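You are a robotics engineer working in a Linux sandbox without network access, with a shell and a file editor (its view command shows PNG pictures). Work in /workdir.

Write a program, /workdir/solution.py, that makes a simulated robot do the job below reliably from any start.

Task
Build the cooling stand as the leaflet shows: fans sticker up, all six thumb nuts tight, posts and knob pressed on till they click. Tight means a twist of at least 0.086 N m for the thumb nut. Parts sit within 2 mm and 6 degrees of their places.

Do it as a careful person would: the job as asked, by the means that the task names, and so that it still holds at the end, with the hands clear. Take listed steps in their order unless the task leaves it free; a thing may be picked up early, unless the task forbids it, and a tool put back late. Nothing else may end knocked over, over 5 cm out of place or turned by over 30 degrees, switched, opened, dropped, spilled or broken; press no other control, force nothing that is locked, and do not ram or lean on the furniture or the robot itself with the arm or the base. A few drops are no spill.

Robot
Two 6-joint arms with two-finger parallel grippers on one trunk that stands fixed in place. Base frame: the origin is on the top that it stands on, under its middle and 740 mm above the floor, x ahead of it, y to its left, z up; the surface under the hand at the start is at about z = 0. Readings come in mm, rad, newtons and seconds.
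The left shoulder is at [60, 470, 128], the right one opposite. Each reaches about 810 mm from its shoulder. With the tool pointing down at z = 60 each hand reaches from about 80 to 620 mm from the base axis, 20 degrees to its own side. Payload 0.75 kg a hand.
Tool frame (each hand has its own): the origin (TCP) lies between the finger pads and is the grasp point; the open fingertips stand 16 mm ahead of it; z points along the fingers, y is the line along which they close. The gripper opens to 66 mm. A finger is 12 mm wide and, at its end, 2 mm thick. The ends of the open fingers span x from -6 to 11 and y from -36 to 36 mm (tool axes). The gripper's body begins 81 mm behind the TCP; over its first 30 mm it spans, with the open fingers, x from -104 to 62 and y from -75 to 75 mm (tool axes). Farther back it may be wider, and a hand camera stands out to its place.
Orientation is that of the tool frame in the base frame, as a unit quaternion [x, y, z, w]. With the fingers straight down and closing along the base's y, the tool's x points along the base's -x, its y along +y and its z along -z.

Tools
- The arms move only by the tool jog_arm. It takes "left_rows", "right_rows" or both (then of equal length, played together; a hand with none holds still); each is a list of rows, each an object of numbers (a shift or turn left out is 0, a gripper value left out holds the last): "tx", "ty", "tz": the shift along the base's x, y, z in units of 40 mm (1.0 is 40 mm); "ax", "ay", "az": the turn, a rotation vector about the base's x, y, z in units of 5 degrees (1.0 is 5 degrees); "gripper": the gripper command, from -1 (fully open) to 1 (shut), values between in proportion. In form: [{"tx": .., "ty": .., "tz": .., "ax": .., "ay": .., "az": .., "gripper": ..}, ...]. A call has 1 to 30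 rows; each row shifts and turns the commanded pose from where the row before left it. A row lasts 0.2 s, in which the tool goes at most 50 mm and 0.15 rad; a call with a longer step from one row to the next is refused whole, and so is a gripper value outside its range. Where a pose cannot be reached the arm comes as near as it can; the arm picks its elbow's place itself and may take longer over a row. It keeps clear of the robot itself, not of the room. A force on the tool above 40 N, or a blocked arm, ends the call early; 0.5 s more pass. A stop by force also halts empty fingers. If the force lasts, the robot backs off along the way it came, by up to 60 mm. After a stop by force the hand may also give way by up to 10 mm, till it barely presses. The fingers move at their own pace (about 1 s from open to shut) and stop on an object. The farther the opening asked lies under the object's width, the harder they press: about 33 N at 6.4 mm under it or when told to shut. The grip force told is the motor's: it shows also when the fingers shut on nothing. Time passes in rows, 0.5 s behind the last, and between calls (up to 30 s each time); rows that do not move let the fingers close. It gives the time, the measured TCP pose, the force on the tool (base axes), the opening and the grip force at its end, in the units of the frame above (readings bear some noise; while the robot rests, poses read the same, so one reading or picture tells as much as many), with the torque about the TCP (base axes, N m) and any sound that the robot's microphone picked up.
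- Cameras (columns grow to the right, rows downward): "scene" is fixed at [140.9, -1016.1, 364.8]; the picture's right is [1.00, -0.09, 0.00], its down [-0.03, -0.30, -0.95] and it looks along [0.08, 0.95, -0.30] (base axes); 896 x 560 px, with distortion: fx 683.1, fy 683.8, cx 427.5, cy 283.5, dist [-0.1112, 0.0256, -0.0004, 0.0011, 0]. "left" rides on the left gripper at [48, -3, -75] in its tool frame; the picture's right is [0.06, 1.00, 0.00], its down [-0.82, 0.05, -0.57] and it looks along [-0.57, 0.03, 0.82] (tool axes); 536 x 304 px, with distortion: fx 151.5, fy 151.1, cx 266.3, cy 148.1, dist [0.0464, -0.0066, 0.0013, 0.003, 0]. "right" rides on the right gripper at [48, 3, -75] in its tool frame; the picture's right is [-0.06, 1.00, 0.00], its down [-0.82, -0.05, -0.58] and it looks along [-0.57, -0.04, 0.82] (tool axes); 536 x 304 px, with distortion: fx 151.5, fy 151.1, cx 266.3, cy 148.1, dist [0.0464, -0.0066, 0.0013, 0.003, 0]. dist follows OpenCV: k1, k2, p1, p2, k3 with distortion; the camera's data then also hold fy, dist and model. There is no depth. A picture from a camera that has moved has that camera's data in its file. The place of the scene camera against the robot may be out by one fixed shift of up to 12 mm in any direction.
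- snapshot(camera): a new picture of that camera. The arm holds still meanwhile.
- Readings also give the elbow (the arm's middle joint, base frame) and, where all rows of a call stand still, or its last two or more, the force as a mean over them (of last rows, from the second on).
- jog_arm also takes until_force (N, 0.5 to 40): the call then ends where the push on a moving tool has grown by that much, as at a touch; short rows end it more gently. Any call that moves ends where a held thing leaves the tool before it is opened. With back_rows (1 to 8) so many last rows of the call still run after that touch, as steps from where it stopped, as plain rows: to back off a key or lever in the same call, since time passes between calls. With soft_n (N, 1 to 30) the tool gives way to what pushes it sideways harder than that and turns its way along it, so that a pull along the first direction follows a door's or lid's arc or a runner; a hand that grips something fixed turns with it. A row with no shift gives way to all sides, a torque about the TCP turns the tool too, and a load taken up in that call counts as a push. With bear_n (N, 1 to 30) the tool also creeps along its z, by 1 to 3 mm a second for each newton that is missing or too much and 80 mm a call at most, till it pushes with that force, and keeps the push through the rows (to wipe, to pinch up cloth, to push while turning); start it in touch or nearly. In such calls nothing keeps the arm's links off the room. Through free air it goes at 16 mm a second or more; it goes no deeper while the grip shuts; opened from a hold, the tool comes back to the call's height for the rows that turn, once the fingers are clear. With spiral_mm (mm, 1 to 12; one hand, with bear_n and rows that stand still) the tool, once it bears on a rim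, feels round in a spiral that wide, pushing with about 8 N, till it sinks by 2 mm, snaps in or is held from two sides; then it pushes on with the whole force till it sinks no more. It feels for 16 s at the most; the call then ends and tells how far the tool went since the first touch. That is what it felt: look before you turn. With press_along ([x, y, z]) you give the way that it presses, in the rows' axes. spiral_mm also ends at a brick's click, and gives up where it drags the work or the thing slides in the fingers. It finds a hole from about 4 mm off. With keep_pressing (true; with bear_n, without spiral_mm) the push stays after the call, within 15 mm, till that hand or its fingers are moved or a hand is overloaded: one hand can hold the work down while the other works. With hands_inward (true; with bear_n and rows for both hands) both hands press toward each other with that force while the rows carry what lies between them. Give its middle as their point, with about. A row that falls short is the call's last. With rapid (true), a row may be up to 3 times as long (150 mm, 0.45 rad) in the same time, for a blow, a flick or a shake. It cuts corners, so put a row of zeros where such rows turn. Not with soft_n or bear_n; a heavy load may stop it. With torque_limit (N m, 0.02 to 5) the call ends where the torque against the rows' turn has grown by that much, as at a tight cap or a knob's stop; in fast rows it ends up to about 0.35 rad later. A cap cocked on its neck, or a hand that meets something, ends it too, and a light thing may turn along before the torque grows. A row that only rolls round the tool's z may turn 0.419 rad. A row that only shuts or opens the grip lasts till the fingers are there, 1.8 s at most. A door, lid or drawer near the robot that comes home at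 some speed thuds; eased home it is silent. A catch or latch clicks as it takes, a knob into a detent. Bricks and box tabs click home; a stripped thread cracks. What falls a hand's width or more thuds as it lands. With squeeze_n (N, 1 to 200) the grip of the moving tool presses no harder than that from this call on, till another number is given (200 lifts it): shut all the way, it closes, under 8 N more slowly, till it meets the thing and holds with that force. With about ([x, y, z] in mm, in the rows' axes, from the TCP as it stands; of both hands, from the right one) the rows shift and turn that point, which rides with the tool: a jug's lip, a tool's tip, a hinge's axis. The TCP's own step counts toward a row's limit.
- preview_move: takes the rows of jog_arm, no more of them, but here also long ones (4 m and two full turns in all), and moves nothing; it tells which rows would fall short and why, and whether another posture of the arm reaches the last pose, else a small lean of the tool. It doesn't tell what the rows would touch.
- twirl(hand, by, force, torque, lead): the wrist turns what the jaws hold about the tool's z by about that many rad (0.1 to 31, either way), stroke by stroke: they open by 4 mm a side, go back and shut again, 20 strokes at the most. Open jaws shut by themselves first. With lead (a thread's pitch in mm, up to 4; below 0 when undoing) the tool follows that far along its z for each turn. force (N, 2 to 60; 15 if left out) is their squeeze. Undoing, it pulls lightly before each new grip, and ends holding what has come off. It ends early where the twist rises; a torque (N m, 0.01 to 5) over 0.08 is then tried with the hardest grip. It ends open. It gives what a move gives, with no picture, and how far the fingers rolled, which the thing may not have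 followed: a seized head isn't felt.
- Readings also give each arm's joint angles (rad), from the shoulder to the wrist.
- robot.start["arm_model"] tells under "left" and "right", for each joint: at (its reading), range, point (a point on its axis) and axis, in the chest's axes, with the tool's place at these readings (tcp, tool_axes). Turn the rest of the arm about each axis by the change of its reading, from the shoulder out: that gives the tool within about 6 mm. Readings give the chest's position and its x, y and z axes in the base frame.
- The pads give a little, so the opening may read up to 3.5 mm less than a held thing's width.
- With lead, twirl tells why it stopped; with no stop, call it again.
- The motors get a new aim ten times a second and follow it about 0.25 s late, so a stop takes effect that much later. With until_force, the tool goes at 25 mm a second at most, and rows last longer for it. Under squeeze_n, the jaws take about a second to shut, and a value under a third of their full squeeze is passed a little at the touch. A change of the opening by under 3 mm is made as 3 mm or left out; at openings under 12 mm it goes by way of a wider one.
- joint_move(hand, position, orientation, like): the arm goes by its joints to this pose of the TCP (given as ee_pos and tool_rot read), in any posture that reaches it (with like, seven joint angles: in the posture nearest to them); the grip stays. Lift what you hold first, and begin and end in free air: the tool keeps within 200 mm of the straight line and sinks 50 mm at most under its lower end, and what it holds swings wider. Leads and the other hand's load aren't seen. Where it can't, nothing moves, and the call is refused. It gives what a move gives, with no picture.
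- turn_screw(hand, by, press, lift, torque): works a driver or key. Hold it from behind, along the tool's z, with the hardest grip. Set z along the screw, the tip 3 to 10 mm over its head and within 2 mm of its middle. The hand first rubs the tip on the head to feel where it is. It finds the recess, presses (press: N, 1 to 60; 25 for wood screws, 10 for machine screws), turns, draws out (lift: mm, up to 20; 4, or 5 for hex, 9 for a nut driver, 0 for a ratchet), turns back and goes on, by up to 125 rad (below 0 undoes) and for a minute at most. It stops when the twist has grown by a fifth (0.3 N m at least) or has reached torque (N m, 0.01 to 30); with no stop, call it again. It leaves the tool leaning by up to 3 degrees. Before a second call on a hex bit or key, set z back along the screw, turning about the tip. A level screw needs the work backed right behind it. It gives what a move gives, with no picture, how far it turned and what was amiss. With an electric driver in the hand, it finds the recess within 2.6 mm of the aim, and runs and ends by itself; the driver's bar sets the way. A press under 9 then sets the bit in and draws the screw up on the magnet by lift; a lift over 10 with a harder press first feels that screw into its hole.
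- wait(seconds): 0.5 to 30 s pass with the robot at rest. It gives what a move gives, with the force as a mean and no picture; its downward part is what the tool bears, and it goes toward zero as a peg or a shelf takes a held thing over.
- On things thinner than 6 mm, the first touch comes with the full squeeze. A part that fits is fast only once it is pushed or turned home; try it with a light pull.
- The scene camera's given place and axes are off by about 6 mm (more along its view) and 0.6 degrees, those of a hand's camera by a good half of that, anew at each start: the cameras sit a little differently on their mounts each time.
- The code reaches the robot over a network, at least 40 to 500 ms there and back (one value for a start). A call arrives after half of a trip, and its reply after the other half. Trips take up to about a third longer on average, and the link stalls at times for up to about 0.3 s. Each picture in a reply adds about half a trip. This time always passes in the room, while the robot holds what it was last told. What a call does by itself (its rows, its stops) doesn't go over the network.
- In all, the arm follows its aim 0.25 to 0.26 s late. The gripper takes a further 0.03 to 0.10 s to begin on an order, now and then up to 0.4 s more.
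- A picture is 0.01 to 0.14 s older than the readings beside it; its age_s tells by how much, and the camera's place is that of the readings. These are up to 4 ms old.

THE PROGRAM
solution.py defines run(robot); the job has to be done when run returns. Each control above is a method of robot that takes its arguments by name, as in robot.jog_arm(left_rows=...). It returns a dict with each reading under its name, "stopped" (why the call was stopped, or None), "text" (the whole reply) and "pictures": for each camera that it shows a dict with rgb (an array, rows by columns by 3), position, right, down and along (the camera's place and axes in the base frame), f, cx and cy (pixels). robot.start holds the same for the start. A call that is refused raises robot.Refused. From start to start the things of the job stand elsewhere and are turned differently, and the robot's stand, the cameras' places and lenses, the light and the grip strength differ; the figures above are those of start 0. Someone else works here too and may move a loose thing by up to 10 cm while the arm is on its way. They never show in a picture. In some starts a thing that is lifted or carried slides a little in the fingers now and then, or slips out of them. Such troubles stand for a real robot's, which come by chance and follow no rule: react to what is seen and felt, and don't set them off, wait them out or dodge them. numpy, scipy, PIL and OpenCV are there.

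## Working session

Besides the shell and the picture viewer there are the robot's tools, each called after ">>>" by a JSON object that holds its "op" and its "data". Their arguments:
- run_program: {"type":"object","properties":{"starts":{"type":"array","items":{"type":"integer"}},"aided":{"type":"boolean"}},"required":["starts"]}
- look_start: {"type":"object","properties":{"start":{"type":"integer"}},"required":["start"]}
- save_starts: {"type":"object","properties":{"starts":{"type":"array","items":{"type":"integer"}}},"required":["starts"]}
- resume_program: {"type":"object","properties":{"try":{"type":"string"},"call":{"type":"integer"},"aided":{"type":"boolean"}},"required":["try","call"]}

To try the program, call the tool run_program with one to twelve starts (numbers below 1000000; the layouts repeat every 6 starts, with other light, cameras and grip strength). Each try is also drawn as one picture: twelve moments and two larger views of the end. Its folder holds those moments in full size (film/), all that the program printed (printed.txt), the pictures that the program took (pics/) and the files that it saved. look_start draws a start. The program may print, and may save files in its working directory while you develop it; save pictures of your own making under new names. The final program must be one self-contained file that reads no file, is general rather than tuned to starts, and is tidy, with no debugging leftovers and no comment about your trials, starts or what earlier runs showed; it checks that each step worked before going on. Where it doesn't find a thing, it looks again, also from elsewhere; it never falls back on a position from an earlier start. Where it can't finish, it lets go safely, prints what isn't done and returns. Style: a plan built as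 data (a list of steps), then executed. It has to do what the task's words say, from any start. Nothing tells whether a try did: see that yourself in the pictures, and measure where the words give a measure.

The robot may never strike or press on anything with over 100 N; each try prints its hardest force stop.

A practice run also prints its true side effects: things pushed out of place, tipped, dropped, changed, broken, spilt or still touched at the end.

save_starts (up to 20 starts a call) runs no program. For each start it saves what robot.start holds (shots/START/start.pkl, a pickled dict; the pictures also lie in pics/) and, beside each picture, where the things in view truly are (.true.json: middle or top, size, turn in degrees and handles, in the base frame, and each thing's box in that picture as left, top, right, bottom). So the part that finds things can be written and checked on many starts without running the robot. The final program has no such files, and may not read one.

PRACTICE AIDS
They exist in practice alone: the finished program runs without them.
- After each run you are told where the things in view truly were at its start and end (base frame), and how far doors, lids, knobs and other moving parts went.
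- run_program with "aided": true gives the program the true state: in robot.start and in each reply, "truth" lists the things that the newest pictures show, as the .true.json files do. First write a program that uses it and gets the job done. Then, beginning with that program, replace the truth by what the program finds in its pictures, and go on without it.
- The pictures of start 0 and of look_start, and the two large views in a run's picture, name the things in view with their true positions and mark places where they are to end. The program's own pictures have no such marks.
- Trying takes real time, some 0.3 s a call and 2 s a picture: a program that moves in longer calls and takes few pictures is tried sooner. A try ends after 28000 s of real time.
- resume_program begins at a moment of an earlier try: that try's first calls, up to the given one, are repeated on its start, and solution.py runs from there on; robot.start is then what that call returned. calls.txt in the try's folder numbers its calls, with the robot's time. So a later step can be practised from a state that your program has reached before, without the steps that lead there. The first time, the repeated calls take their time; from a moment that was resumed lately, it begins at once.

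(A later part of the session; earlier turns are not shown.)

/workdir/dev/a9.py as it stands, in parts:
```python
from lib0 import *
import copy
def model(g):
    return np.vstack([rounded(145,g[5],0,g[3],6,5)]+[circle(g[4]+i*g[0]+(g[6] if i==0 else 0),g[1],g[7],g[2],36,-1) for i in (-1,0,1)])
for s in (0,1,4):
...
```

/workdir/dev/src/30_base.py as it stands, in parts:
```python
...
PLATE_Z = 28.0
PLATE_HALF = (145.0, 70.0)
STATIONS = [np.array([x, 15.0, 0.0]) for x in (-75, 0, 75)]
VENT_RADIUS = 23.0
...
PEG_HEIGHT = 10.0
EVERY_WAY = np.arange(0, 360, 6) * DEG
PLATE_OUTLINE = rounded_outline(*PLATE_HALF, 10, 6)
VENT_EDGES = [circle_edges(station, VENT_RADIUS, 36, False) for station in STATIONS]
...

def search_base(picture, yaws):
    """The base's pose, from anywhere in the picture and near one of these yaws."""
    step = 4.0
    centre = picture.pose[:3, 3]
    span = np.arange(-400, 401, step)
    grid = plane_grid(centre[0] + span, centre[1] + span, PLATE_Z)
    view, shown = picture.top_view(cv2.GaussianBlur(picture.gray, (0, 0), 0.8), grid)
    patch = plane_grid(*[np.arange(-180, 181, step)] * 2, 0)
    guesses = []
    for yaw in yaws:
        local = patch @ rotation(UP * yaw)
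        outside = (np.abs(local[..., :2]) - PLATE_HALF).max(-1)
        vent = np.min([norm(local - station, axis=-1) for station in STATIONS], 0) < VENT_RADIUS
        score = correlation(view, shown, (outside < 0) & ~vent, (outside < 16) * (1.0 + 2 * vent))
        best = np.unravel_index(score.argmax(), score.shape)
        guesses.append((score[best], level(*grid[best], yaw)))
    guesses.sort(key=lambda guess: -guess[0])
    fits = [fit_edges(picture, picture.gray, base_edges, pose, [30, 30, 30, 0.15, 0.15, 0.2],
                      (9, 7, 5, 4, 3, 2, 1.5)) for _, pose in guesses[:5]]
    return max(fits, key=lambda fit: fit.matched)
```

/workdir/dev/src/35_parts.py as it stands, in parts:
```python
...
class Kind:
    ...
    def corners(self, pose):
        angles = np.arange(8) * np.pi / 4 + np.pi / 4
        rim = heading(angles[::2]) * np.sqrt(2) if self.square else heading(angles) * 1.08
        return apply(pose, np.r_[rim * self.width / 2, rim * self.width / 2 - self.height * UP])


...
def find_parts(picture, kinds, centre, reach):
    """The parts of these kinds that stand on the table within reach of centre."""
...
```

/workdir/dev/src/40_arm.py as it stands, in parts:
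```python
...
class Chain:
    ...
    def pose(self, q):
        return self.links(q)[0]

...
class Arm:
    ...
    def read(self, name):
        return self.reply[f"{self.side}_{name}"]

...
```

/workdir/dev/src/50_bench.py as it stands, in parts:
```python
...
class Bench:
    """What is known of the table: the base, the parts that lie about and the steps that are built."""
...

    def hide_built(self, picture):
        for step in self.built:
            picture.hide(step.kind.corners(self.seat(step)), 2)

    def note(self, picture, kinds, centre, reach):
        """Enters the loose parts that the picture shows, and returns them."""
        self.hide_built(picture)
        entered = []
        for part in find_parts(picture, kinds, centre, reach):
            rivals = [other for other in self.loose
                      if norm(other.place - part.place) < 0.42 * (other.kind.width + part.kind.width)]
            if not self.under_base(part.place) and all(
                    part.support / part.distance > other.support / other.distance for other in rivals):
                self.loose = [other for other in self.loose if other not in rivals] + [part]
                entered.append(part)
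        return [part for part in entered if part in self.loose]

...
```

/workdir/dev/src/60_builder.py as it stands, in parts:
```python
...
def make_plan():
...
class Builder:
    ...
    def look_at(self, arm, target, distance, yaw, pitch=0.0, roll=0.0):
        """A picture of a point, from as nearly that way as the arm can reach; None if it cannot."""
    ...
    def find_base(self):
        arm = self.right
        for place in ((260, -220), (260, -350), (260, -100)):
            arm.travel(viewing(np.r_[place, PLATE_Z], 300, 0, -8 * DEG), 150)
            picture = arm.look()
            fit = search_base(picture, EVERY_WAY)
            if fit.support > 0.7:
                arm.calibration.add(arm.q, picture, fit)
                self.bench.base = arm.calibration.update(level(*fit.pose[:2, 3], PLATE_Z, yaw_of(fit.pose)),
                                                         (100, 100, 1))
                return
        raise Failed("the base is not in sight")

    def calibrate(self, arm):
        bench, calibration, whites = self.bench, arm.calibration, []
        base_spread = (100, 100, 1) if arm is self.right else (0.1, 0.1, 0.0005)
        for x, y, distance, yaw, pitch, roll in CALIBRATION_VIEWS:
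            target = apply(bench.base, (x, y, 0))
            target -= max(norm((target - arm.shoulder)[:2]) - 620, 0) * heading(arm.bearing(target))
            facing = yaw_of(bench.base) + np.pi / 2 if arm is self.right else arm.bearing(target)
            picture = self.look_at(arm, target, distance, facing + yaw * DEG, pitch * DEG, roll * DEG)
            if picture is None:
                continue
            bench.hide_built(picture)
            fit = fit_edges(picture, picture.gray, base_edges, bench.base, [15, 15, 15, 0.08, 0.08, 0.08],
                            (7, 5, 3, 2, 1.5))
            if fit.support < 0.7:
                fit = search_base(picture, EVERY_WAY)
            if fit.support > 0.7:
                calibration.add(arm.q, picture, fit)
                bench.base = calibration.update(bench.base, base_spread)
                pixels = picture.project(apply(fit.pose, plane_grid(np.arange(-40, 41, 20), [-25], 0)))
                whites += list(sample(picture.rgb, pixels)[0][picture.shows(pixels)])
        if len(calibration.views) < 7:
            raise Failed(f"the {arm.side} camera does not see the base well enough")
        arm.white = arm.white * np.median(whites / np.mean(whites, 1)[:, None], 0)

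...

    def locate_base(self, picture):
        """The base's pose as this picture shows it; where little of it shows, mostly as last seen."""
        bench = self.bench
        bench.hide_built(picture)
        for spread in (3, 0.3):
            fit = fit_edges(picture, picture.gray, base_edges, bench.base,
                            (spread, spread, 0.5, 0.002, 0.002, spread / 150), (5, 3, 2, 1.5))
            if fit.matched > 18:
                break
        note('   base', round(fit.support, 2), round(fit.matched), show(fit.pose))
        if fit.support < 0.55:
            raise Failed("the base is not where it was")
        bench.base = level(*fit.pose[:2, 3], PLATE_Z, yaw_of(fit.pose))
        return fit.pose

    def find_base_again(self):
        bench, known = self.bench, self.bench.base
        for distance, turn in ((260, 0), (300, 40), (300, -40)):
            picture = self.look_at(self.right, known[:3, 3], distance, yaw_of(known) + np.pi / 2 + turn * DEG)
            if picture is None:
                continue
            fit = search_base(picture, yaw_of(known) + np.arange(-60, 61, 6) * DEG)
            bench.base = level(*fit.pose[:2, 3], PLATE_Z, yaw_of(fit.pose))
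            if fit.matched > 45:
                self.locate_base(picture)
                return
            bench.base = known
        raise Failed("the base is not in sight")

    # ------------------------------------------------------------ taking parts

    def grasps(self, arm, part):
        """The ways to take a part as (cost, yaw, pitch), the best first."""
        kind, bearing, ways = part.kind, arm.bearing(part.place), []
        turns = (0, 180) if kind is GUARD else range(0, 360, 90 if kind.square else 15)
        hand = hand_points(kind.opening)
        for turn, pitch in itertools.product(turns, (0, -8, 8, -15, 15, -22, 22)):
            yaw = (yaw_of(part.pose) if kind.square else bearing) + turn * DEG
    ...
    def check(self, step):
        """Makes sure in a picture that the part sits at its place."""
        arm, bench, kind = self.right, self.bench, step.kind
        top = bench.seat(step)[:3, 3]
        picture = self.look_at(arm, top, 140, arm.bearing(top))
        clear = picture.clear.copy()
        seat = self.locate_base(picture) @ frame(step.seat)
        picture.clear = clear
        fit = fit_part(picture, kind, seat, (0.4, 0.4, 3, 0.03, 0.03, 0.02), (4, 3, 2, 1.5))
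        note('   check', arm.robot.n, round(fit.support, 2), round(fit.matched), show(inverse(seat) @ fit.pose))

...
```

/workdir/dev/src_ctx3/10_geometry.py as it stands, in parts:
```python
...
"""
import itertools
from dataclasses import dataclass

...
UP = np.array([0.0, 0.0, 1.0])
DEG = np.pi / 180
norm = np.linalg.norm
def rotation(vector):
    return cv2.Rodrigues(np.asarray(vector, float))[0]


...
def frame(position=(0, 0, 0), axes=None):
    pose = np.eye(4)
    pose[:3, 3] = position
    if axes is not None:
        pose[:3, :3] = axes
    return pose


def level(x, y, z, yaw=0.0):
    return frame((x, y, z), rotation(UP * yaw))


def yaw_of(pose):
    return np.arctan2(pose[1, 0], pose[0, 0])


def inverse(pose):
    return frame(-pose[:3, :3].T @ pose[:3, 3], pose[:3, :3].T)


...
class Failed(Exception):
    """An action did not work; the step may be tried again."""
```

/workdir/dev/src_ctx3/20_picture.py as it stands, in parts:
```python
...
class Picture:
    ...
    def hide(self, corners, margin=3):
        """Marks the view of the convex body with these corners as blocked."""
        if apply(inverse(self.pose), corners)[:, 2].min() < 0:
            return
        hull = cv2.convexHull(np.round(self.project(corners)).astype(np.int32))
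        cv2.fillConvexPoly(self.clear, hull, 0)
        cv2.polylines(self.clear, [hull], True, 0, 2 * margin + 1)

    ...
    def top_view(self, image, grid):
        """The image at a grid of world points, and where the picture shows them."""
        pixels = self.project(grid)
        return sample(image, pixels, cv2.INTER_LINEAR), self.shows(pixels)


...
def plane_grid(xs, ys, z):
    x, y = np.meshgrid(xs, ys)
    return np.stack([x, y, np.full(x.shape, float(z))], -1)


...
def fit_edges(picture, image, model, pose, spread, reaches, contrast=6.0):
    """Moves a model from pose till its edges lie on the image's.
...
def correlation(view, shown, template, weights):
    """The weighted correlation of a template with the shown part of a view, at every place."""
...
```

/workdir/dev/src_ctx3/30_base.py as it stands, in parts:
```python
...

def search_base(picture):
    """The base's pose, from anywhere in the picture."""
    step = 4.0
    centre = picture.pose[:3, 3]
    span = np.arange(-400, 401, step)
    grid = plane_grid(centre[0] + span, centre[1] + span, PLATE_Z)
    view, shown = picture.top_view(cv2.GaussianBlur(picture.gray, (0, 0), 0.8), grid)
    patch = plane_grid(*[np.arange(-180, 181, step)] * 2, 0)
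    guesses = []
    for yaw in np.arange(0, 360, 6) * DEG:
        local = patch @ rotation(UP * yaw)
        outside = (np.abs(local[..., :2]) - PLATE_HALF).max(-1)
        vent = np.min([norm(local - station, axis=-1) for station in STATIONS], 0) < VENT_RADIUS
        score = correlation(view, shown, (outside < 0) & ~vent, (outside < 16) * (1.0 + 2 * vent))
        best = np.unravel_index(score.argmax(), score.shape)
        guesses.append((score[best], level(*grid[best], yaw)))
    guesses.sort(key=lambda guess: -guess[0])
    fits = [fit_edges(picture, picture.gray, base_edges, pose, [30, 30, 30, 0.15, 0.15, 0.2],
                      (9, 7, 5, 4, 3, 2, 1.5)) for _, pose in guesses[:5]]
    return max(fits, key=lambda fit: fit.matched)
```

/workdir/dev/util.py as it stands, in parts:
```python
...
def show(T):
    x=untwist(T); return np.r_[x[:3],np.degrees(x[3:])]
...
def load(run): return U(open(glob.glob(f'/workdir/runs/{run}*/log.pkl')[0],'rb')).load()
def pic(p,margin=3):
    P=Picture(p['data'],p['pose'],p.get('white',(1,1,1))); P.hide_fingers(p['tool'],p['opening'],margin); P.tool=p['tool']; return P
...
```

```bash
cd /workdir/dev; cat src/40_arm.py; cat log.py e11.py util.py mk.sh tr.sh vw.py
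```

```text
# ---------------------------------------------------------------------------- the arms

REAL_JOINTS = [0, 1, 3, 4, 5, 6]
FULL_OPENING = 66.0
TIP = 16.0  # the fingertips stand this far ahead of the tool's origin
GIVE = np.array([0, 1, 1, 0, 5, 0]) / 210e3  # of the joints that press down, in rad for each N mm


class Chain:
    """An arm's nominal kinematics, which its readings follow."""

    def __init__(self, model, chest):
        self.zero = np.array(model["at"])[REAL_JOINTS]
        self.limits = np.array(model["range"])[REAL_JOINTS]
        self.points = np.array(model["point"])[REAL_JOINTS] + chest
        axes = np.array(model["axis"])[REAL_JOINTS]
        self.axes = axes / norm(axes, axis=1)[:, None]
        self.home = frame(np.array(model["tcp"]) + chest,
                          Rotation.from_matrix(np.array(model["tool_axes"]).T).as_matrix())

    def links(self, q):
        """The tool's pose, and each joint's point and axis."""
        pose, points, axes = np.eye(4), [], []
        for point, axis, angle in zip(self.points, self.axes, q - self.zero):
            points.append(apply(pose, point))
            axes.append(pose[:3, :3] @ axis)
            turn = rotation(axis * angle)
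            pose = pose @ frame(point - turn @ point, turn)
        return pose @ self.home, np.array(points), np.array(axes)

    def pose(self, q):
        return self.links(q)[0]

    def jacobian(self, q):
        pose, points, axes = self.links(q)
        return pose, np.r_[np.cross(axes, pose[:3, 3] - points).T, axes.T]

    def shoulder_load(self, q):
        """Roughly the weight's torque on the shoulder (N m), less that at half reach."""
        pose, points, axes = self.links(q)
        masses = np.array([0.4, 0.775, 0.575, 0.6])
        places = np.array([points[1], points[2], points[4], apply(pose, (-10, 0, -80))])
        return np.cross(masses @ (places - points[1]), -9.81e-3 * UP) @ axes[1] - 4.4

    def solve(self, goal, q):
        """The joint angles near q that give this pose, or None."""
        q = np.array(q)
        for _ in range(40):
            pose, jacobian = self.jacobian(q)
            error = np.r_[goal[:3, 3] - pose[:3, 3], rotation_vector(goal[:3, :3] @ pose[:3, :3].T)]
            step = np.linalg.lstsq(jacobian, error, rcond=None)[0]
            size = np.abs(step).max()
            if size < 1e-6:
                return q
            q += step * min(1, 0.4 / size)
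        return None


class Calibration:
    """How the true arm differs from its readings, learnt from views of the base.

    The unknowns are the joints' offsets (6), the shoulder's sag (1), the camera's place on the
    hand (6), the arm's place in the world (6) and the base's x, y and yaw.
    """

    SPREAD = np.r_[0.03, 0.02, 0.02, 0.06, 0.06, 0.06, 0.001, [5] * 3, [0.007] * 3,
                   20, 20, 5, 0.012, 0.012, 0.005]
    VIEW_NOISE = np.diag(np.array([0.25] * 3 + [0.0012] * 3) ** 2)

    def __init__(self, chain, given_eye):
        self.chain, self.given_eye = chain, given_eye
        self.foot = frame(chain.points[0] * (1, 1, 0))
        self.views = []
        self.adopt(np.zeros(22))

    def adopt(self, values):
        self.values = values
        self.eye = self.given_eye @ twist(values[7:13])
        self.mount = self.foot @ twist(values[13:19]) @ inverse(self.foot)

    def error(self, load):
        return self.values[:6] + np.eye(6)[1] * self.values[6] * load

    def tool(self, q, load=None):
        load = self.chain.shoulder_load(q) if load is None else load
        return self.mount @ self.chain.pose(q + self.error(load))

    def solve(self, goal, q):
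        true = self.chain.solve(inverse(self.mount) @ goal, q + self.values[:6])
        return None if true is None else true - self.error(self.chain.shoulder_load(true))

    def add(self, q, picture, fit):
        self.views.append((q, self.chain.shoulder_load(q), inverse(picture.pose) @ fit.pose,
                           np.linalg.inv(fit.information + 1e-6 * np.eye(6)) + self.VIEW_NOISE))

    def update(self, base, base_spread):
        """Fits the unknowns to all views and returns the base's pose."""
        spread = np.r_[self.SPREAD, base_spread]
        whiten = [np.linalg.cholesky(np.linalg.inv(view[3])).T for view in self.views]

        def placed(values):
            return base @ level(values[19], values[20], 0, values[21])

        def misfit(scaled):
            self.adopt(scaled * spread)
            return np.concatenate([
                scale @ untwist(inverse(placed(self.values)) @ self.tool(q, load) @ self.eye @ seen)
                for (q, load, seen, _), scale in zip(self.views, whiten)])

        scaled = np.r_[self.values[:19], 0, 0, 0] / spread
        for turn in range(4):
            miss = misfit(scaled)
            slopes = np.stack([(misfit(scaled + e) - miss) / 1e-5 for e in np.eye(22) * 1e-5], 1)
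            weights = 1 / (1 + (miss / 3) ** 2) if turn > 1 else np.ones(len(miss))
            scaled -= np.linalg.solve(slopes.T @ (slopes * weights[:, None]) + np.eye(22),
                                      slopes.T @ (weights * miss) + scaled)
        self.scatter = np.median(np.abs(misfit(scaled)))
        return placed(self.values)


class Lag:
    """How far each joint's aim must lead it: a bias, and a friction band in the way it moves."""

    def __init__(self, chain):
        self.chain = chain
        self.state = np.c_[[0, -0.002, -0.010, 0, 0, 0], [4, 15.6, 9, 4, 4.5, 3.6] * np.array(1e-3)]
        self.covariance = np.array([np.diag([0.008, 0.1 * band]) ** 2 for band in self.state[:, 1]])

    def lead(self, q, ways):
        lead = self.state[:, 0] + ways * self.state[:, 1]
        lead[1] += self.chain.shoulder_load(q) * (ways[1] * 0.0017 - 0.004)
        return lead

    def learn(self, surprise, ways, travel):
        self.covariance[:, 0, 0] += (0.01 * travel) ** 2 + 0.0005 ** 2
        for joint in np.flatnonzero(ways):
            row, covariance = np.array([1, ways[joint]]), self.covariance[joint]
            gain = covariance @ row / (row @ covariance @ row + (0.002 if joint < 3 else 0.004) ** 2)
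            self.state[joint] += gain * np.clip(surprise[joint], -0.03, 0.03)
            covariance -= np.outer(gain, row @ covariance)


class Arm:
    """Moves one arm in the world frame, making up for its soft joints and its false readings."""

    def __init__(self, robot, side):
        self.robot, self.side = robot, side
        start = robot.start
        self.chain = Chain(start["arm_model"][side], np.array(start["chest position"]))
        self.shoulder = self.chain.points[1]
        self.lag = Lag(self.chain)
        self.aim, self.adrift = self.chain.home, False
        self.white = np.ones(3)
        self.held = None  # the part in its fingers, with its pose in the tool frame
        self.sounds = ""
        self.take(start)
        eye = inverse(self.read_pose()) @ self.camera_reading(start["pictures"][side])
        self.calibration = Calibration(self.chain, eye)

    @staticmethod
    def camera_reading(data):
        axes = Rotation.from_matrix(np.c_[data["right"], data["down"], data["along"]])
        return frame(data["position"], axes.as_matrix())

    def read(self, name):
        return self.reply[f"{self.side}_{name}"]

    def read_pose(self):
        return frame(self.read("ee_pos"), Rotation.from_quat(self.read("tool_rot")).as_matrix())

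    def take(self, reply):
        self.reply = reply
        joints = np.array(self.read("joint angles"))[REAL_JOINTS]
        finer = self.chain.solve(self.read_pose(), joints)
        self.q = joints if finer is None else finer
        self.opening = self.read("gripper_width")
        self.sounds += str(reply.get("heard", ""))
        return reply

    @property
    def tool(self):
        return self.calibration.tool(self.q)

    def look(self):
        data = self.robot.snapshot(camera=self.side)["pictures"][self.side]
        q = self.chain.solve(self.camera_reading(data) @ inverse(self.calibration.given_eye), self.q)
        self.q = self.q if q is None else q
        picture = Picture(data, self.tool @ self.calibration.eye, self.white)
        picture.hide_fingers(self.tool, self.opening, 3 if len(self.calibration.views) > 5 else 9)
        return picture

    def bearing(self, place):
        return np.arctan2(place[1] - self.shoulder[1], place[0] - self.shoulder[0])

    def solve(self, goal):
        """The joint readings at which the tool truly has this pose, or None if out of reach."""
        bearing = self.bearing(goal[:3, 3])
        spin = wrapped(bearing - yaw_of(goal) + np.pi)
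        q = self.calibration.solve(goal, np.array([bearing, 0.2, 1.6, 0, 1.3, spin]))
        if q is None or (np.abs(q - self.chain.limits.mean(1))
                         > np.diff(self.chain.limits)[:, 0] / 2 - 0.06).any():
            return None
        wrist = self.chain.links(q)[1]
        stretched = norm(wrist[2] - wrist[1]) + norm(wrist[4] - wrist[2])
        return q if norm(wrist[4] - wrist[1]) < 0.98 * stretched else None

    @staticmethod
    def row(start, end, count=1):
        values = np.r_[(end[:3, 3] - start[:3, 3]) / 40,
                       rotation_vector(end[:3, :3] @ start[:3, :3].T) / (5 * DEG)] / count
        return dict(zip(("tx", "ty", "tz", "ax", "ay", "az"), values.tolist()))

    def allowed(self, goals):
        """Whether the robot would go through these poses without shying from its own body."""
        angles = [self.solve(goal) for goal in goals]
        if any(q is None for q in angles):
            return False
        poses = [self.aim] + [self.chain.pose(q) for q in angles]
        rows = [self.row(start, end) for start, end in zip(poses, poses[1:])]
        try:
            return "fall short" not in self.robot.preview_move(**{self.side + "_rows": rows})["text"]
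        except self.robot.Refused:
            return False

    def send(self, poses, opening=None):
        """Plays poses of the readings' frame as rows."""
        rows = []
        for pose in poses:
            count = int(max(norm(pose[:3, 3] - self.aim[:3, 3]) / 49,
                            norm(rotation_vector(pose[:3, :3] @ self.aim[:3, :3].T)) / 0.147)) + 1
            rows += [self.row(self.aim, pose, count) for _ in range(count)]
            self.aim = pose
        if opening is not None:
            rows[0]["gripper"] = float(np.clip(1 - 2 * opening / FULL_OPENING, -1, 1))
        for first in range(0, len(rows), 30):
            reply = self.take(self.robot.jog_arm(**{self.side + "_rows": rows[first:first + 30]}))
            if reply["stopped"] or "out of reach" in reply["text"]:
                self.resume()
                raise Failed(f"the {self.side} arm stopped: {reply['stopped'] or 'out of reach'}")

    def resume(self):
        """Takes up the aim again, roughly, after the robot has moved it by itself."""
        self.aim = self.chain.pose(self.q + self.lag.lead(self.q, np.zeros(6)))
        self.adrift = True

    def anchor(self):
        """Makes the aim exactly known again; the hand has to be in free air."""
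        aim = self.chain.pose(self.q + self.lag.lead(self.q, np.zeros(6)))
        try:
            self.take(self.robot.joint_move(hand=self.side, position=aim[:3, 3].tolist(),
                                            orientation=Rotation.from_matrix(aim[:3, :3]).as_quat().tolist(),
                                            like=list(self.read("joint angles"))))
            self.aim, self.adrift = aim, False
        except self.robot.Refused:
            pass

    def follow(self, path, opening=None, free=True):
        """Leads the joints along a path, then rests the aim amid their friction bands."""
        start, ways, aims = self.q, np.zeros(6), []
        for before, q in zip([start] + path, path):
            ways = np.where(np.abs(q - before) > 2e-4, np.sign(q - before), ways)
            aims.append(q + self.lag.lead(q, ways))
        aims += [aims[-1], aims[-1], path[-1] + self.lag.lead(path[-1], np.zeros(6))]
        self.send([self.chain.pose(aim) for aim in aims], opening)
        if free and not self.adrift:
            self.lag.learn(path[-1] - self.q, ways, np.abs(path[-1] - start).max())

    def move(self, *goals, opening=None, step=30.0, free=True):
        """Goes through the poses on straight lines, with a short rest at each corner."""
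        path, pose, q = [], self.tool, self.q
        for goal in goals:
            path += path[-1:]
            shift = goal[:3, 3] - pose[:3, 3]
            turn = rotation_vector(goal[:3, :3] @ pose[:3, :3].T)
            count = int(max(norm(shift) / step, norm(turn) / 0.12)) + 1
            for part in np.arange(1, count + 1) / count:
                q = self.calibration.solve(
                    frame(pose[:3, 3] + part * shift, rotation(part * turn) @ pose[:3, :3]), q)
                if q is None:
                    raise Failed(f"the {self.side} arm cannot reach that far")
                path.append(q)
            pose = goal
        self.follow(path, opening, free)

    def route(self, goal, height):
        """The poses of a way to goal that keeps the tool at or above height."""
        start, end = (raised(pose, max(height - pose[2, 3], 0)) for pose in (self.tool, goal))
        q = self.solve(goal)
        if q is None:
            raise Failed(f"the {self.side} arm cannot reach that far")
        middle = (start[:3, 3] + end[:3, 3]) / 2
        unwind = [pointing_down(middle, self.bearing(middle))] if abs(q[5] - self.q[5]) > 2 else []
        return [start] + unwind + [end, goal]

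    def travel(self, goal, height, opening=None):
        if self.adrift:
            self.move(self.route(goal, height)[0])
            self.anchor()
        self.move(*self.route(goal, height), opening=opening)

    def settle(self, goal, point=(0, 0, TIP), tolerance=0.5, tries=4):
        """Brings a point of the tool exactly over its goal; the wrist makes the last corrections."""
        wanted = self.calibration.solve(goal, self.q)
        if wanted is None:
            raise Failed(f"the {self.side} arm cannot reach that far")
        for turn in range(tries + 1):
            tool = self.tool
            error = apply(goal, point) - apply(tool, point)
            lean = rotation_vector(goal[:3, :3] @ tool[:3, :3].T)
            if turn == tries or (np.hypot(norm(error[:2]), 20 * lean[2]) < tolerance
                                 and abs(error[2]) < 1 + tolerance and norm(lean) < 0.012 + 0.01 * tolerance):
                return norm(error[:2])
            step = wanted - self.q
            step[np.abs(step) < np.array([3, 3, 3, 0, 0, 3]) * (1e-3 if turn < 2 else 1.5e-3)] = 0
            for _ in range(2):
                here = apply(self.calibration.tool(self.q + step), point)
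                slopes = np.stack([(apply(self.calibration.tool(self.q + step + e), point) - here)
                                   for e in np.eye(6)[3:5] * 1e-4], 1) / 1e-4
                step[3:5] += np.linalg.solve(slopes[:2], (apply(goal, point) - here)[:2])
            step[np.abs(step) < 0.8e-3] = 0
            self.follow([self.q + step])

    def swing(self, q, rise):
        """The joint angles after the shoulder alone has raised the tool by rise."""
        return q + np.eye(6)[1] * rise / self.chain.jacobian(q)[1][2, 1]

    def sink(self, line, depth, force=0.0):
        """Goes down by depth along the upright through a pose, pressing harder by force if blocked."""
        height = self.tool[2, 3]
        q = self.calibration.solve(raised(line, height - depth - line[2, 3]), self.q)
        self.follow([q - force * self.chain.jacobian(q)[1][2] * GIVE], free=False)
        return height - self.tool[2, 3]

    def press(self, line, bottom, most):
        """Sinks till the tool is down at bottom, something snaps home or most newtons do not move it."""
        force = 0
        while force <= most and self.tool[2, 3] > bottom and "snap" not in self.sounds:
            if self.sink(line, min(3, self.tool[2, 3] - bottom + 1.5), force) < 0.7:
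                force += 4
        self.sink(line, 0)

    def roll(self, angle, pace=0.41, **options):
        """Turns the wrist alone, by pace in each row; returns why it was stopped, if it was."""
        count = int(abs(angle) / pace) + 1
        rows = [self.row(self.aim, self.aim @ level(0, 0, 0, angle / count)) for _ in range(count)]
        self.aim = self.aim @ level(0, 0, 0, angle)
        reply = self.take(self.robot.jog_arm(**{self.side + "_rows": rows}, **options))
        if reply["stopped"] or "out of reach" in reply["text"]:
            self.resume()
        return reply["stopped"]

    def rise(self, height):
        self.move(raised(self.tool, height), step=10, free=False)

    def grip(self, opening):
        self.send([self.aim], opening)
        return self.opening




# ---- dev only
import pickle, os, time, sys, io, traceback
np.set_printoptions(precision=2, suppress=True, linewidth=200)
def show(T):
    x = untwist(T); return np.r_[x[:3], np.degrees(x[3:])]
TRACE = open('trace.txt', 'w')
def note(*a):
    print(*a, file=TRACE); TRACE.flush()
class Logged:
    def __init__(s, robot):
        s._r = robot; s.start = robot.start; s.Refused = robot.Refused; s.log = []; s.n = 0; s.tag = None; s.truth = robot.start.get('truth')
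    def __getattr__(s, name):
        if name.startswith('__'): raise AttributeError(name)
        f = getattr(s._r, name)
        def call(**k):
            s.n += 1
            r = f(**k)
            if 'truth' in r: s.truth = r['truth']
            fr = sys._getframe(1); where = []
            while fr: where.append(fr.f_code.co_name); fr = fr.f_back
            s.log.append(dict(n=s.n, name=name, k=k, tag=s.tag, where=where[:8], r={a: b for a, b in r.items() if a != 'pictures'}))
            return r
        return call
PICS = []; BUILDER = []
_look = Arm.look
def look(s):
    _snap = s.robot.snapshot; got = {}
    class R:
        def snapshot(_, **k):
            got['r'] = _snap(**k); return got['r']
    keep = s.robot; s.robot = R()
    try: p = _look(s)
    finally: s.robot = keep
    d = dict(got['r']['pictures'][s.side]); d['rgb'] = np.asarray(d['rgb'], np.uint8)
    B = BUILDER[0] if BUILDER else None
    PICS.append(dict(n=keep.n, tag=keep.tag, by=sys._getframe(1 + (sys._getframe(1).f_code.co_name == 'look_at')).f_code.co_name, data=d, pose=p.pose.copy(), tool=s.tool, q=s.q.copy(), opening=s.opening, side=s.side, white=s.white, truth=got['r'].get('truth'),
                     base=B and B.bench.base, built=B and [t.name for t in B.bench.built], held=s.held and (s.held.kind.name, s.held.pose.copy())))
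    return p
Arm.look = look
def save(robot, **extra):
    pickle.dump(dict(log=robot.log, pics=PICS, start=robot.start, **extra), open('log.pkl', 'wb'))
def dump_state(B, n):
    def arm(a): return dict(aim=a.aim, adrift=a.adrift, white=a.white, lag=(a.lag.state.copy(), a.lag.covariance.copy()), values=a.calibration.values, views=list(a.calibration.views), reply={k: v for k, v in a.reply.items() if k != 'pictures'})
    S = dict(left=arm(B.left), right=arm(B.right), base=B.bench.base, loose=[(p.kind.name, p.pose, p.support, p.distance) for p in B.bench.loose], built=[t.name for t in B.bench.built], held=B.right.held and (B.right.held.kind.name, B.right.held.pose), middle=B.middle, n=n, start=B.right.robot.start)
    os.makedirs('states', exist_ok=True); pickle.dump(S, open(f'states/{n}.pkl', 'wb'))
def load_state(robot, path, plan):
    S = pickle.load(open(path, 'rb')); robot.start = S['start']; robot.n = S['n']; B = Builder(robot); K = {k.name: k for k in KINDS}
    for a in (B.left, B.right):
        d = S[a.side]; a.aim = d['aim']; a.adrift = d['adrift']; a.white = d['white']; a.lag.state, a.lag.covariance = d['lag']; a.calibration.adopt(d['values']); a.calibration.views = d['views']; a.take(d['reply'])
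    B.bench.base = S['base']; B.bench.loose = [Sighting(K[k], p, s, d) for k, p, s, d in S['loose']]; B.bench.built = [t for t in plan if t.name in S['built']]
    B.middle = S.get('middle', .85); B.right.held = S['held'] and Sighting(K[S['held'][0]], S['held'][1], 1, 0)
    return B
def traced(cls, name, after):
    f = getattr(cls, name)
    def g(s, *a, **k):
        r = f(s, *a, **k); after(s, r, *a, **k); return r
    setattr(cls, name, g)
traced(Arm, 'settle', lambda s, r, goal, *a, **k: note('   settle', s.robot.n, round(r, 2), 'dz', round(s.tool[2, 3] - goal[2, 3], 2), 'lean', np.degrees(rotation_vector(goal[:3, :3] @ s.tool[:3, :3].T))))
traced(Arm, 'grip', lambda s, r, o, **k: note('   grip', s.robot.n, o, '->', r, s.read('grip_force'), 'tool', s.tool[:3, 3]))
def brief(r): return {k: v for k, v in r.items() if k not in ('truth', 'text', 'pictures', 'right_tool_rot', 'right_elbow', 'right_joint angles', 'right_ee_pos') and not k.startswith(('left', 'chest', 'right joints')) and v is not None}
traced(Builder,'choose_grasp',lambda s,r,arm,p: note('  grasp',arm.side,p.kind.name,p.pose[:3,3],np.degrees(r)))
traced(Builder,'survey',lambda s,r: note('survey',s.right.robot.n,[(p.kind.name[-4:],p.place.round().tolist(),round(p.support,2)) for p in s.bench.loose]))
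def run(robot):
    robot=Logged(robot); plan=make_plan()
    try:
        if robot.start['t']>1:
            B=load_state(robot,STATE,plan); BUILDER.append(B); plan=[t for t in plan if t not in B.bench.built and t.name in ONLY]
        else:
            B=Builder(robot); BUILDER.append(B); B.park(B.left); B.find_base(); B.calibrate(B.right); B.survey(); dump_state(B,robot.n)
        for step in plan:
            for attempt in range(6):
                robot.tag=step.name; note(step.name,robot.n,'t',B.right.reply['t'])
                try:
                    if attempt: B.recover()
                    for action in step.actions: getattr(B,action)(step)
                    break
                except Failed as f:
                    note('  FAILED',robot.n,f); print(step.name,str(f)[:60]); B.right.look()
            else: return
            dump_state(B,robot.n)
        B.park(B.right)
    finally: save(robot)
STATE='/workdir/runs/013_start1/states/423.pkl'; ONLY=['thumb nut 1','thumb nut 6','post 1','knob 1']
import sys,pickle,glob,importlib,types,json
import numpy as np,cv2
np.set_printoptions(precision=2,suppress=True,linewidth=220)
S=types.ModuleType('S'); sys.modules['S']=S
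exec(compile(''.join(open(f).read() for f in sorted(glob.glob('/workdir/dev/src/*.py'))),'S','exec'),S.__dict__)
globals().update({k:v for k,v in S.__dict__.items() if not k.startswith('__')})
from lib0 import sheet,plot
np.set_printoptions(precision=2,suppress=True,linewidth=220)
def show(T):
    x=untwist(T); return np.r_[x[:3],np.degrees(x[3:])]
class U(pickle.Unpickler):
    def find_class(s,m,n):
        return getattr(S,n) if hasattr(S,n) and not m.startswith(('numpy','builtins','scipy')) else super().find_class(m,n)
def load(run): return U(open(glob.glob(f'/workdir/runs/{run}*/log.pkl')[0],'rb')).load()
def pic(p,margin=3):
    P=Picture(p['data'],p['pose'],p.get('white',(1,1,1))); P.hide_fingers(p['tool'],p['opening'],margin); P.tool=p['tool']; return P
def u8(a): return np.clip(a,0,255).astype(np.uint8)
def big(a,s): return cv2.resize(u8(a),None,fx=s,fy=s,interpolation=cv2.INTER_CUBIC)
def crop(P,point,half,s):
    u,v=P.project(np.array(point,float)); return big(cv2.getRectSubPix(u8(P.rgb),(2*half,2*half),(float(round(u)+.5),float(round(v)+.5))),s)
def rowpose(T,row):
    g=lambda k:row.get(k,0)
    return frame(T[:3,3]+40*np.array([g('tx'),g('ty'),g('tz')]),rotation(5*DEG*np.array([g('ax'),g('ay'),g('az')]))@T[:3,:3])
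def recal(D,side='right'):
    class Rb: start=D['start']
    a=Arm(Rb,side); a.calibration.adopt(D['values'])
    for p in D['pics']:
        if p['side']==side: p['tool']=a.calibration.tool(p['q']); p['pose']=p['tool']@a.calibration.eye
    if 'white' not in D['pics'][0]:
        w=[]
        for p in D['pics'][:13]:
            P=pic(p); uv=P.project(apply(D['base'],[(x,-25,0) for x in (-40,-20,0,20,40)])); w+=list(sample(P.rgb,uv[:,None])[:,0][P.shows(uv)])
        w=np.array(w); w=np.median(w/w.mean(1)[:,None],0)
        for p in D['pics']: p['white']=w
    return a
#!/bin/sh
# mk.sh [extra files]: joins src/*.py and the extras into solution.py
cd /workdir/dev; cat src/*.py "$@" > ../solution.py
#!/bin/sh
cat /workdir/runs/$1*/trace.txt | sed "s/right_//g; s/stopped in row [0-9]* (right hand): //; s/; the commanded pose is now the measured one//; s/the right tool went since the first touch/went/; s/'//g; s/  */ /g; s/moment: \[[^]]*\], //; s/wrist_force/F/; s/gripper_width/w/; s/grip_force/gf/"
# vw.py run n1 n2 ... [-s scale] [-c cols]: sheet of logged pictures by call number
from util import *
a=sys.argv[1:]; sc=1.3; cols=2
if '-s' in a: i=a.index('-s'); sc=float(a[i+1]); del a[i:i+2]
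if '-c' in a: i=a.index('-c'); cols=int(a[i+1]); del a[i:i+2]
D=load(a[0])
if len(a)==1: print([(p['n'],p['by']) for p in D['pics']])
else: sheet([cv2.putText(big(p['data']['rgb'],sc),f"{p['n']} {p['tag']} {p['by']}",(5,18),0,.6,(255,255,0),1) for p in D['pics'] if str(p['n']) in a[1:]],cols)
```

View /workdir/start0/pics/000_scene.png

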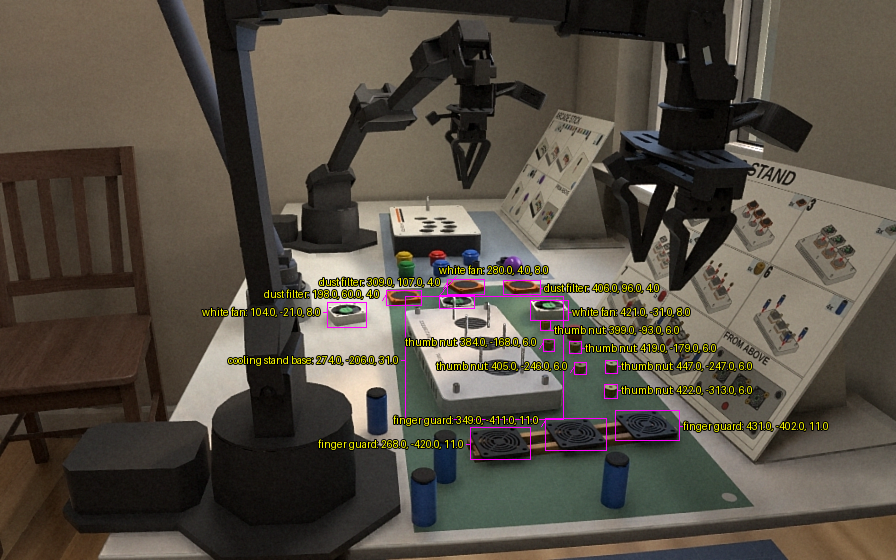

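```bash
cd /workdir/dev; ./tr.sh 019_start1 | grep -v "settle\|grip " | cut -c1-200 | head -90; ls ../runs/019_start1
```

```text
thumb nut 1 423 t 833.9
 grasp right thumb nut [ 371.8 -242.65 12.16] [36.1 0. ]
 grasp right thumb nut [ 371.39 -243.13 11.99] [36.08 0. ]
 held 442 0.48 11 [ 0.1 0.02 0. 0. -0. -0. ] [1.36 0.87 7.6 ]
 base 0.95 42 [ 252.99 -206.62 28.05 -0. -0.01 -87.23]
 tap 448 [0. 0.] [ 0.21 0.06 -1.01]
 tap 454 [-0.5 0. ] [-0.4 0.04 -4.39]
 short 455 1.0711020661224921
 stroke 464 0.06 5.36 [ 0.3 -0.42 8.3 ] [-0.33 -0.2 8.06] 13.4 0.1 None 
 stroke 471 0.06 5.36 [-0.47 -0.21 7.99] [-0.01 0.1 7.9 ] 13.9 -0.02 None 
 stroke 476 0.06 5.37 [-0.28 -0.1 8.62] [-0.11 0.45 8.31] 13.4 -0.04 None 
 stroke 483 0.06 5.36 [ 0.54 -0.06 6.89] [0.48 0.31 6.4 ] 13.9 0.06 None 
 stroke 489 0.06 5.35 [-0.34 -0.19 6.78] [-0.37 0.76 6.46] 13.3 0.02 None 
 stroke 495 0.06 5.37 [-0.6 0.1 7.87] [-0.46 1.32 7.35] 13.9 0.09 None 
 stroke 501 0.06 5.35 [-0.47 0.38 7.74] [-1.01 1.51 7.1 ] 13.3 0.0 None 
 stroke 506 0.06 1.32 [-0.34 0.6 7.32] [-1.63 -1.52 7.32] 13.4 -0.08 the torque grew by the amount asked 
 truth [([246.0, -110.0, 60.0], 82.0)]
 stroke 516 0.1 0.31 [0.23 0.58 6.7 ] [-0.25 0.05 6.71] 13.4 -0.02 the torque grew by the amount asked 
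 truth [([246.0, -110.0, 60.0], 67.0)]
 stroke 526 0.13 0.26 [-0.15 0.53 8.24] [-1.11 0.12 8.4 ] 13.3 -0.06 the torque grew by the amount asked 
 truth [([246.0, -110.0, 60.0], 67.0)]
 stroke 537 0.16 0.84 [-0.08 0.41 7.44] [-4.95 -0.58 7.77] 11.6 0.02 the torque grew by the amount asked 
 truth [([246.0, -110.0, 60.0], 60.0)]
 stroke 547 0.2 0.98 [-0.3 0.23 8.05] [-7.01 -0.72 8.26] 8.0 0.18 None 
 truth [([245.0, -110.0, 60.0], 59.0)]
 base 0.94 62 [ 251.51 -206.88 27.97 -0.01 -0.02 -86.61]
 check 553 1.0 48 [ 0.16 -0.29 -0.07 -0.01 0.34 -0. ]
thumb nut 6 553 t 1107.4
 grasp right thumb nut [ 362.4 -118.88 12.72] [49.26 0. ]
 grasp right thumb nut [ 362.24 -119.03 11.96] [49.27 0. ]
 held 566 0.71 17 [ 1.21 -0.08 0. -0. 0. -0. ] [0.78 0.77 7.45]
 base 0.98 49 [ 251.99 -206.95 28.19 -0.05 -0.07 -86.73]
 tap 572 [0. 0.] [-0.72 -1.46 0.09]
 tap 579 [0. 0.] [ 0.74 0.99 -3.18]
 short 581 0.2765332760122732
 stroke 590 0.06 5.37 [ 0.79 -0.35 6.6 ] [2.14 0.61 6.14] 13.9 0.05 None 
 stroke 596 0.06 5.35 [-0.38 -0.87 6.78] [0.43 0.91 6.49] 13.3 0.0 None 
 stroke 602 0.06 5.36 [-0.45 -1.16 7.08] [-0.41 0.7 6.63] 13.4 0.08 None 
 stroke 608 0.06 5.36 [-0.15 -0.86 7.01] [0.52 0.68 6.78] 13.3 0.01 None 
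 stroke 613 0.06 5.38 [-0.75 -1.13 7.27] [0.08 0.83 6.52] 13.3 -0.03 None 
 stroke 619 0.06 5.37 [-0.57 -1.19 7.16] [-0.6 0.95 6.73] 13.4 -0.01 None 
 stroke 625 0.06 5.37 [-0.51 -1.51 7.29] [0.05 1.1 6.75] 13.3 0.0 None 
 stroke 632 0.06 1.66 [-0.42 -1.49 7.39] [-8.95 -1.13 7.43] 10.6 -0.06 the torque grew by the amount asked 
 truth [([297.0, -298.0, 60.0], 82.0), ([245.0, -110.0, 60.0], 59.0)]
 stroke 644 0.1 0.1 [-0.35 -1.24 8.91] [-0.76 -1.34 8.92] 13.4 -0.09 the torque grew by the amount asked 
 truth [([297.0, -298.0, 60.0], 81.0), ([245.0, -110.0, 60.0], 59.0)]
 stroke 654 0.13 0.21 [-0.75 -1.13 6.26] [-1.1 -1.27 6.37] 13.3 -0.07 the torque grew by the amount asked 
 truth [([297.0, -298.0, 60.0], 77.0), ([245.0, -110.0, 60.0], 59.0)]
 stroke 665 0.16 0.98 [-0.5 -1.19 6.08] [-6.66 -1.6 6.38] 11.8 0.32 None 
 truth [([296.0, -298.0, 60.0], 61.0), ([245.0, -110.0, 60.0], 59.0)]
 base 0.93 70 [ 251.06 -207.45 28.1 -0.05 -0.07 -87.31]
 check 671 0.58 28 [ 0.04 -0.09 -0.31 0. 0.15 0. ]
post 1 671 t 1359.8
 grasp right post [ 258.92 -513.57 47.91] [-12.35 0. ]
 grasp right post [ 258.7 -514.5 48.21] [-12.62 0. ]
 held 684 0.94 48 [-0.47 0.05 0. -0.01 -0.83 -0. ] [ 2.38 0.9 -5.28]
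 base 0.92 35 [ 250.37 -207.88 27.59 -0.02 -0.05 -87.27]
 tap 692 [0. 0.] [-0.74 -0.12 -1.01]
 tap 699 [0.25 0. ] [-1.19 -0.96 -6.98]
 short 702 0.15467266878013675
 pressed 716 [-0.77 -0.07 -1. ] snap
 base 0.92 33 [ 250.45 -207.45 27.98 0. -0. -87.18]
 check 720 0.92 81 [ 0.24 -0.4 -0.88 -0.56 -0.54 0. ]
knob 1 720 t 1436.0
 grasp right knob [ 445.4 -114.41 14.54] [177.7 0. ]
 grasp right knob [ 444.7 -113.83 16.19] [177.79 0. ]
 held 737 0.57 21 [-1.09 0.03 0. 0. 0.01 -0. ] [2.72 0.88 4.53]
 base 0.87 3 [ 250.67 -207.44 28.01 0. -0. -87.23]
 tap 744 [0. 0.] [-0.59 0.75 0.1 ]
 tap 750 [ 0.25 -0.25] [-0.14 0.85 -0.15]
 tap 757 [ 0.25 -0.25] [ 0.53 0.1 -0.08]
 tap 761 [-0.25 -0.5 ] [-1.31 -1.92 -5.79]
 short 764 -0.30870253470815356
 pressed 773 [-0.23 0.14 1.37] snap
 base 0.97 33 [ 250.96 -207.73 28.05 0. -0. -87.22]
 check 777 0.71 51 [ 0.07 -0.34 0.61 -0.56 0.53 0. ]
calls.txt
film
film.png
log.pkl
pics
printed.txt
solution.py
states
trace.txt
```

```bash
cd /workdir/dev; cp -r src src_ctx4; python3 - <<'E'
import re
p='src/30_base.py'; s=open(p).read()
a=s.index('def search_base')
s=s[:a]+'''def guess_base(picture, yaws):
    """The likeliest poses of the base, from anywhere in the picture and with one of these yaws."""
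    step = 4.0
    centre = picture.pose[:3, 3]
    span = np.arange(-400, 401, step)
    grid = plane_grid(centre[0] + span, centre[1] + span, PLATE_Z)
    view, shown = picture.top_view(cv2.GaussianBlur(picture.gray, (0, 0), 0.8), grid)
    patch = plane_grid(*[np.arange(-180, 181, step)] * 2, 0)
    guesses = []
    for yaw in yaws:
        local = patch @ rotation(UP * yaw)
        outside = (np.abs(local[..., :2]) - PLATE_HALF).max(-1)
        vent = np.min([norm(local - station, axis=-1) for station in STATIONS], 0) < VENT_RADIUS
        score = correlation(view, shown, (outside < 0) & ~vent, (outside < 16) * (1.0 + 2 * vent))
        best = np.unravel_index(score.argmax(), score.shape)
        guesses.append((score[best], level(*grid[best], yaw)))
    return [pose for _, pose in sorted(guesses, key=lambda guess: -guess[0])[:5]]


def search_base(picture):
    """The bare base's pose in the picture of a camera whose own pose is only roughly known."""
    fits = [fit_edges(picture, picture.gray, base_edges, pose, [30, 30, 30, 0.15, 0.15, 0.2],
                      (9, 7, 5, 4, 3, 2, 1.5)) for pose in guess_base(picture, np.arange(0, 360, 6) * DEG)]
    return max(fits, key=lambda fit: fit.matched)


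'''
s=s.replace("EVERY_WAY = np.arange(0, 360, 6) * DEG\n","")
open(p,'w').write(s)
p='src/60_builder.py'; s=open(p).read()
s=s.replace("search_base(picture, EVERY_WAY)","search_base(picture)")
a=s.index('    def locate_base'); b=s.index('    # ------------------------------------------------------------ taking parts')
s=s[:a]+'''    def locate_base(self, picture):
        """The base's pose as this picture shows it; where little of it shows, mostly as last seen."""
        bench = self.bench
        for spread in (3, 0.3):
            fit = bench.fit_base(picture, bench.base, spread, (5, 3, 2, 1.5))
            if fit.matched > 18:
                break
        note('   base', round(fit.support, 2), round(fit.matched), show(fit.pose))
        if fit.support < 0.55:
            raise Failed("the base is not where it was")
        bench.base = level(*fit.pose[:2, 3], PLATE_Z, yaw_of(fit.pose))
        return fit.pose

    def find_base_again(self):
        """Looks at the whole base, which may have been moved with all that is built on it."""
        bench, known = self.bench, self.bench.base
        for distance, turn in ((260, 0), (300, 40), (300, -40)):
            picture = self.look_at(self.right, known[:3, 3], distance, yaw_of(known) + np.pi / 2 + turn * DEG)
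            if picture is None:
                continue
            guesses = [known] + guess_base(picture, yaw_of(known) + np.arange(-60, 61, 6) * DEG)
            fit = max((bench.fit_base(picture, guess, 15, (9, 7, 5, 3, 2, 1.5)) for guess in guesses),
                      key=lambda fit: fit.matched)
            note('   base again', round(fit.support, 2), round(fit.matched), show(fit.pose))
            if fit.support > 0.7 and fit.matched > 35:
                bench.base = level(*fit.pose[:2, 3], PLATE_Z, yaw_of(fit.pose))
                return
        raise Failed("the base is not in sight")

'''+s[b:]
s=s.replace('''        clear = picture.clear.copy()
        seat = self.locate_base(picture) @ frame(step.seat)
        picture.clear = clear
''','''        seat = self.locate_base(picture) @ frame(step.seat)
''')
s=s.replace('''            bench.hide_built(picture)
            fit = fit_edges(picture, picture.gray, base_edges, bench.base, [15, 15, 15, 0.08, 0.08, 0.08],''','''            picture = bench.without_built(picture, bench.base)
            fit = fit_edges(picture, picture.gray, base_edges, bench.base, [15, 15, 15, 0.08, 0.08, 0.08],''')
open(p,'w').write(s)
p='src/50_bench.py'; s=open(p).read()
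s=s.replace('''    def hide_built(self, picture):
        for step in self.built:
            picture.hide(step.kind.corners(self.seat(step)), 2)
''','''    def without_built(self, picture, base):
        """A copy of the picture in which all that is built on the base is hidden."""
        picture = copy.copy(picture)
        picture.clear = picture.clear.copy()
        for step in self.built:
            picture.hide(step.kind.corners(base @ frame(step.seat)), 2)
        return picture

    def fit_base(self, picture, guess, spread, reaches):
        return fit_edges(self.without_built(picture, guess), picture.gray, base_edges, guess,
                         (spread, spread, 0.5, 0.002, 0.002, spread / 150), reaches)
''')
s=s.replace('''        self.hide_built(picture)
        entered = []
        for part in find_parts(picture, kinds, centre, reach):''','''        entered = []
        for part in find_parts(self.without_built(picture, self.base), kinds, centre, reach):''')
open(p,'w').write(s)
p='src/10_geometry.py'; s=open(p).read()
s=s.replace("import itertools\n","import copy\nimport itertools\n")
open(p,'w').write(s)
E
grep -n "hide_built" src/*.py
cat > a41.py <<'E'
from util import *
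plan=make_plan()
for run in ('019_start1','013_start1'):
  D=load(run)
  for p in D['pics']:
    if p.get('base') is None or not p.get('built'): continue
    if p['by'] not in ('check','survey','find_base_again'): continue
    P=pic(p); b=Bench([np.array([60,470,128.]),np.array([60,-470,128.])]); b.built=[t for t in plan if t.name in p['built']]
    known=p['base']; rng=np.random.default_rng(p['n']); wrong=level(*rng.uniform(-70,70,2),0)@known@level(0,0,0,rng.uniform(-.4,.4))
    gs=[wrong]+guess_base(P,yaw_of(wrong)+np.arange(-60,61,6)*DEG)
    fit=max((b.fit_base(P,g,15,(9,7,5,3,2,1.5)) for g in gs),key=lambda f:f.matched)
    print(run,p['n'],p['by'],len(b.built),round(p['pose'][2,3]),round(fit.support,2),round(fit.matched),show(inverse(known)@fit.pose))
E
python3 a41.py
```

```text
019_start1 553 check 10 203 0.94 62 [ 0.18 -1.49 -0.04  0.   -0.02  0.64]
019_start1 671 check 11 203 0.93 70 [ 0.44 -0.96  0.1   0.01 -0.08 -0.58]
019_start1 720 check 12 213 0.83 15 [-333.04  286.62    0.02   -0.      0.     -3.48]
019_start1 777 check 13 181 0.61 31 [ 0.03  0.44 -0.13  0.   -0.   -0.  ]
```

```bash
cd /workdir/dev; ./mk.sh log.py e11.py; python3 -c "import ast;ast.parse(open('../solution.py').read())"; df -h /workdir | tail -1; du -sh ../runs
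```

```text
/dev/vda        252G  3.1G   79G   4% /
1.2G	../runs
```

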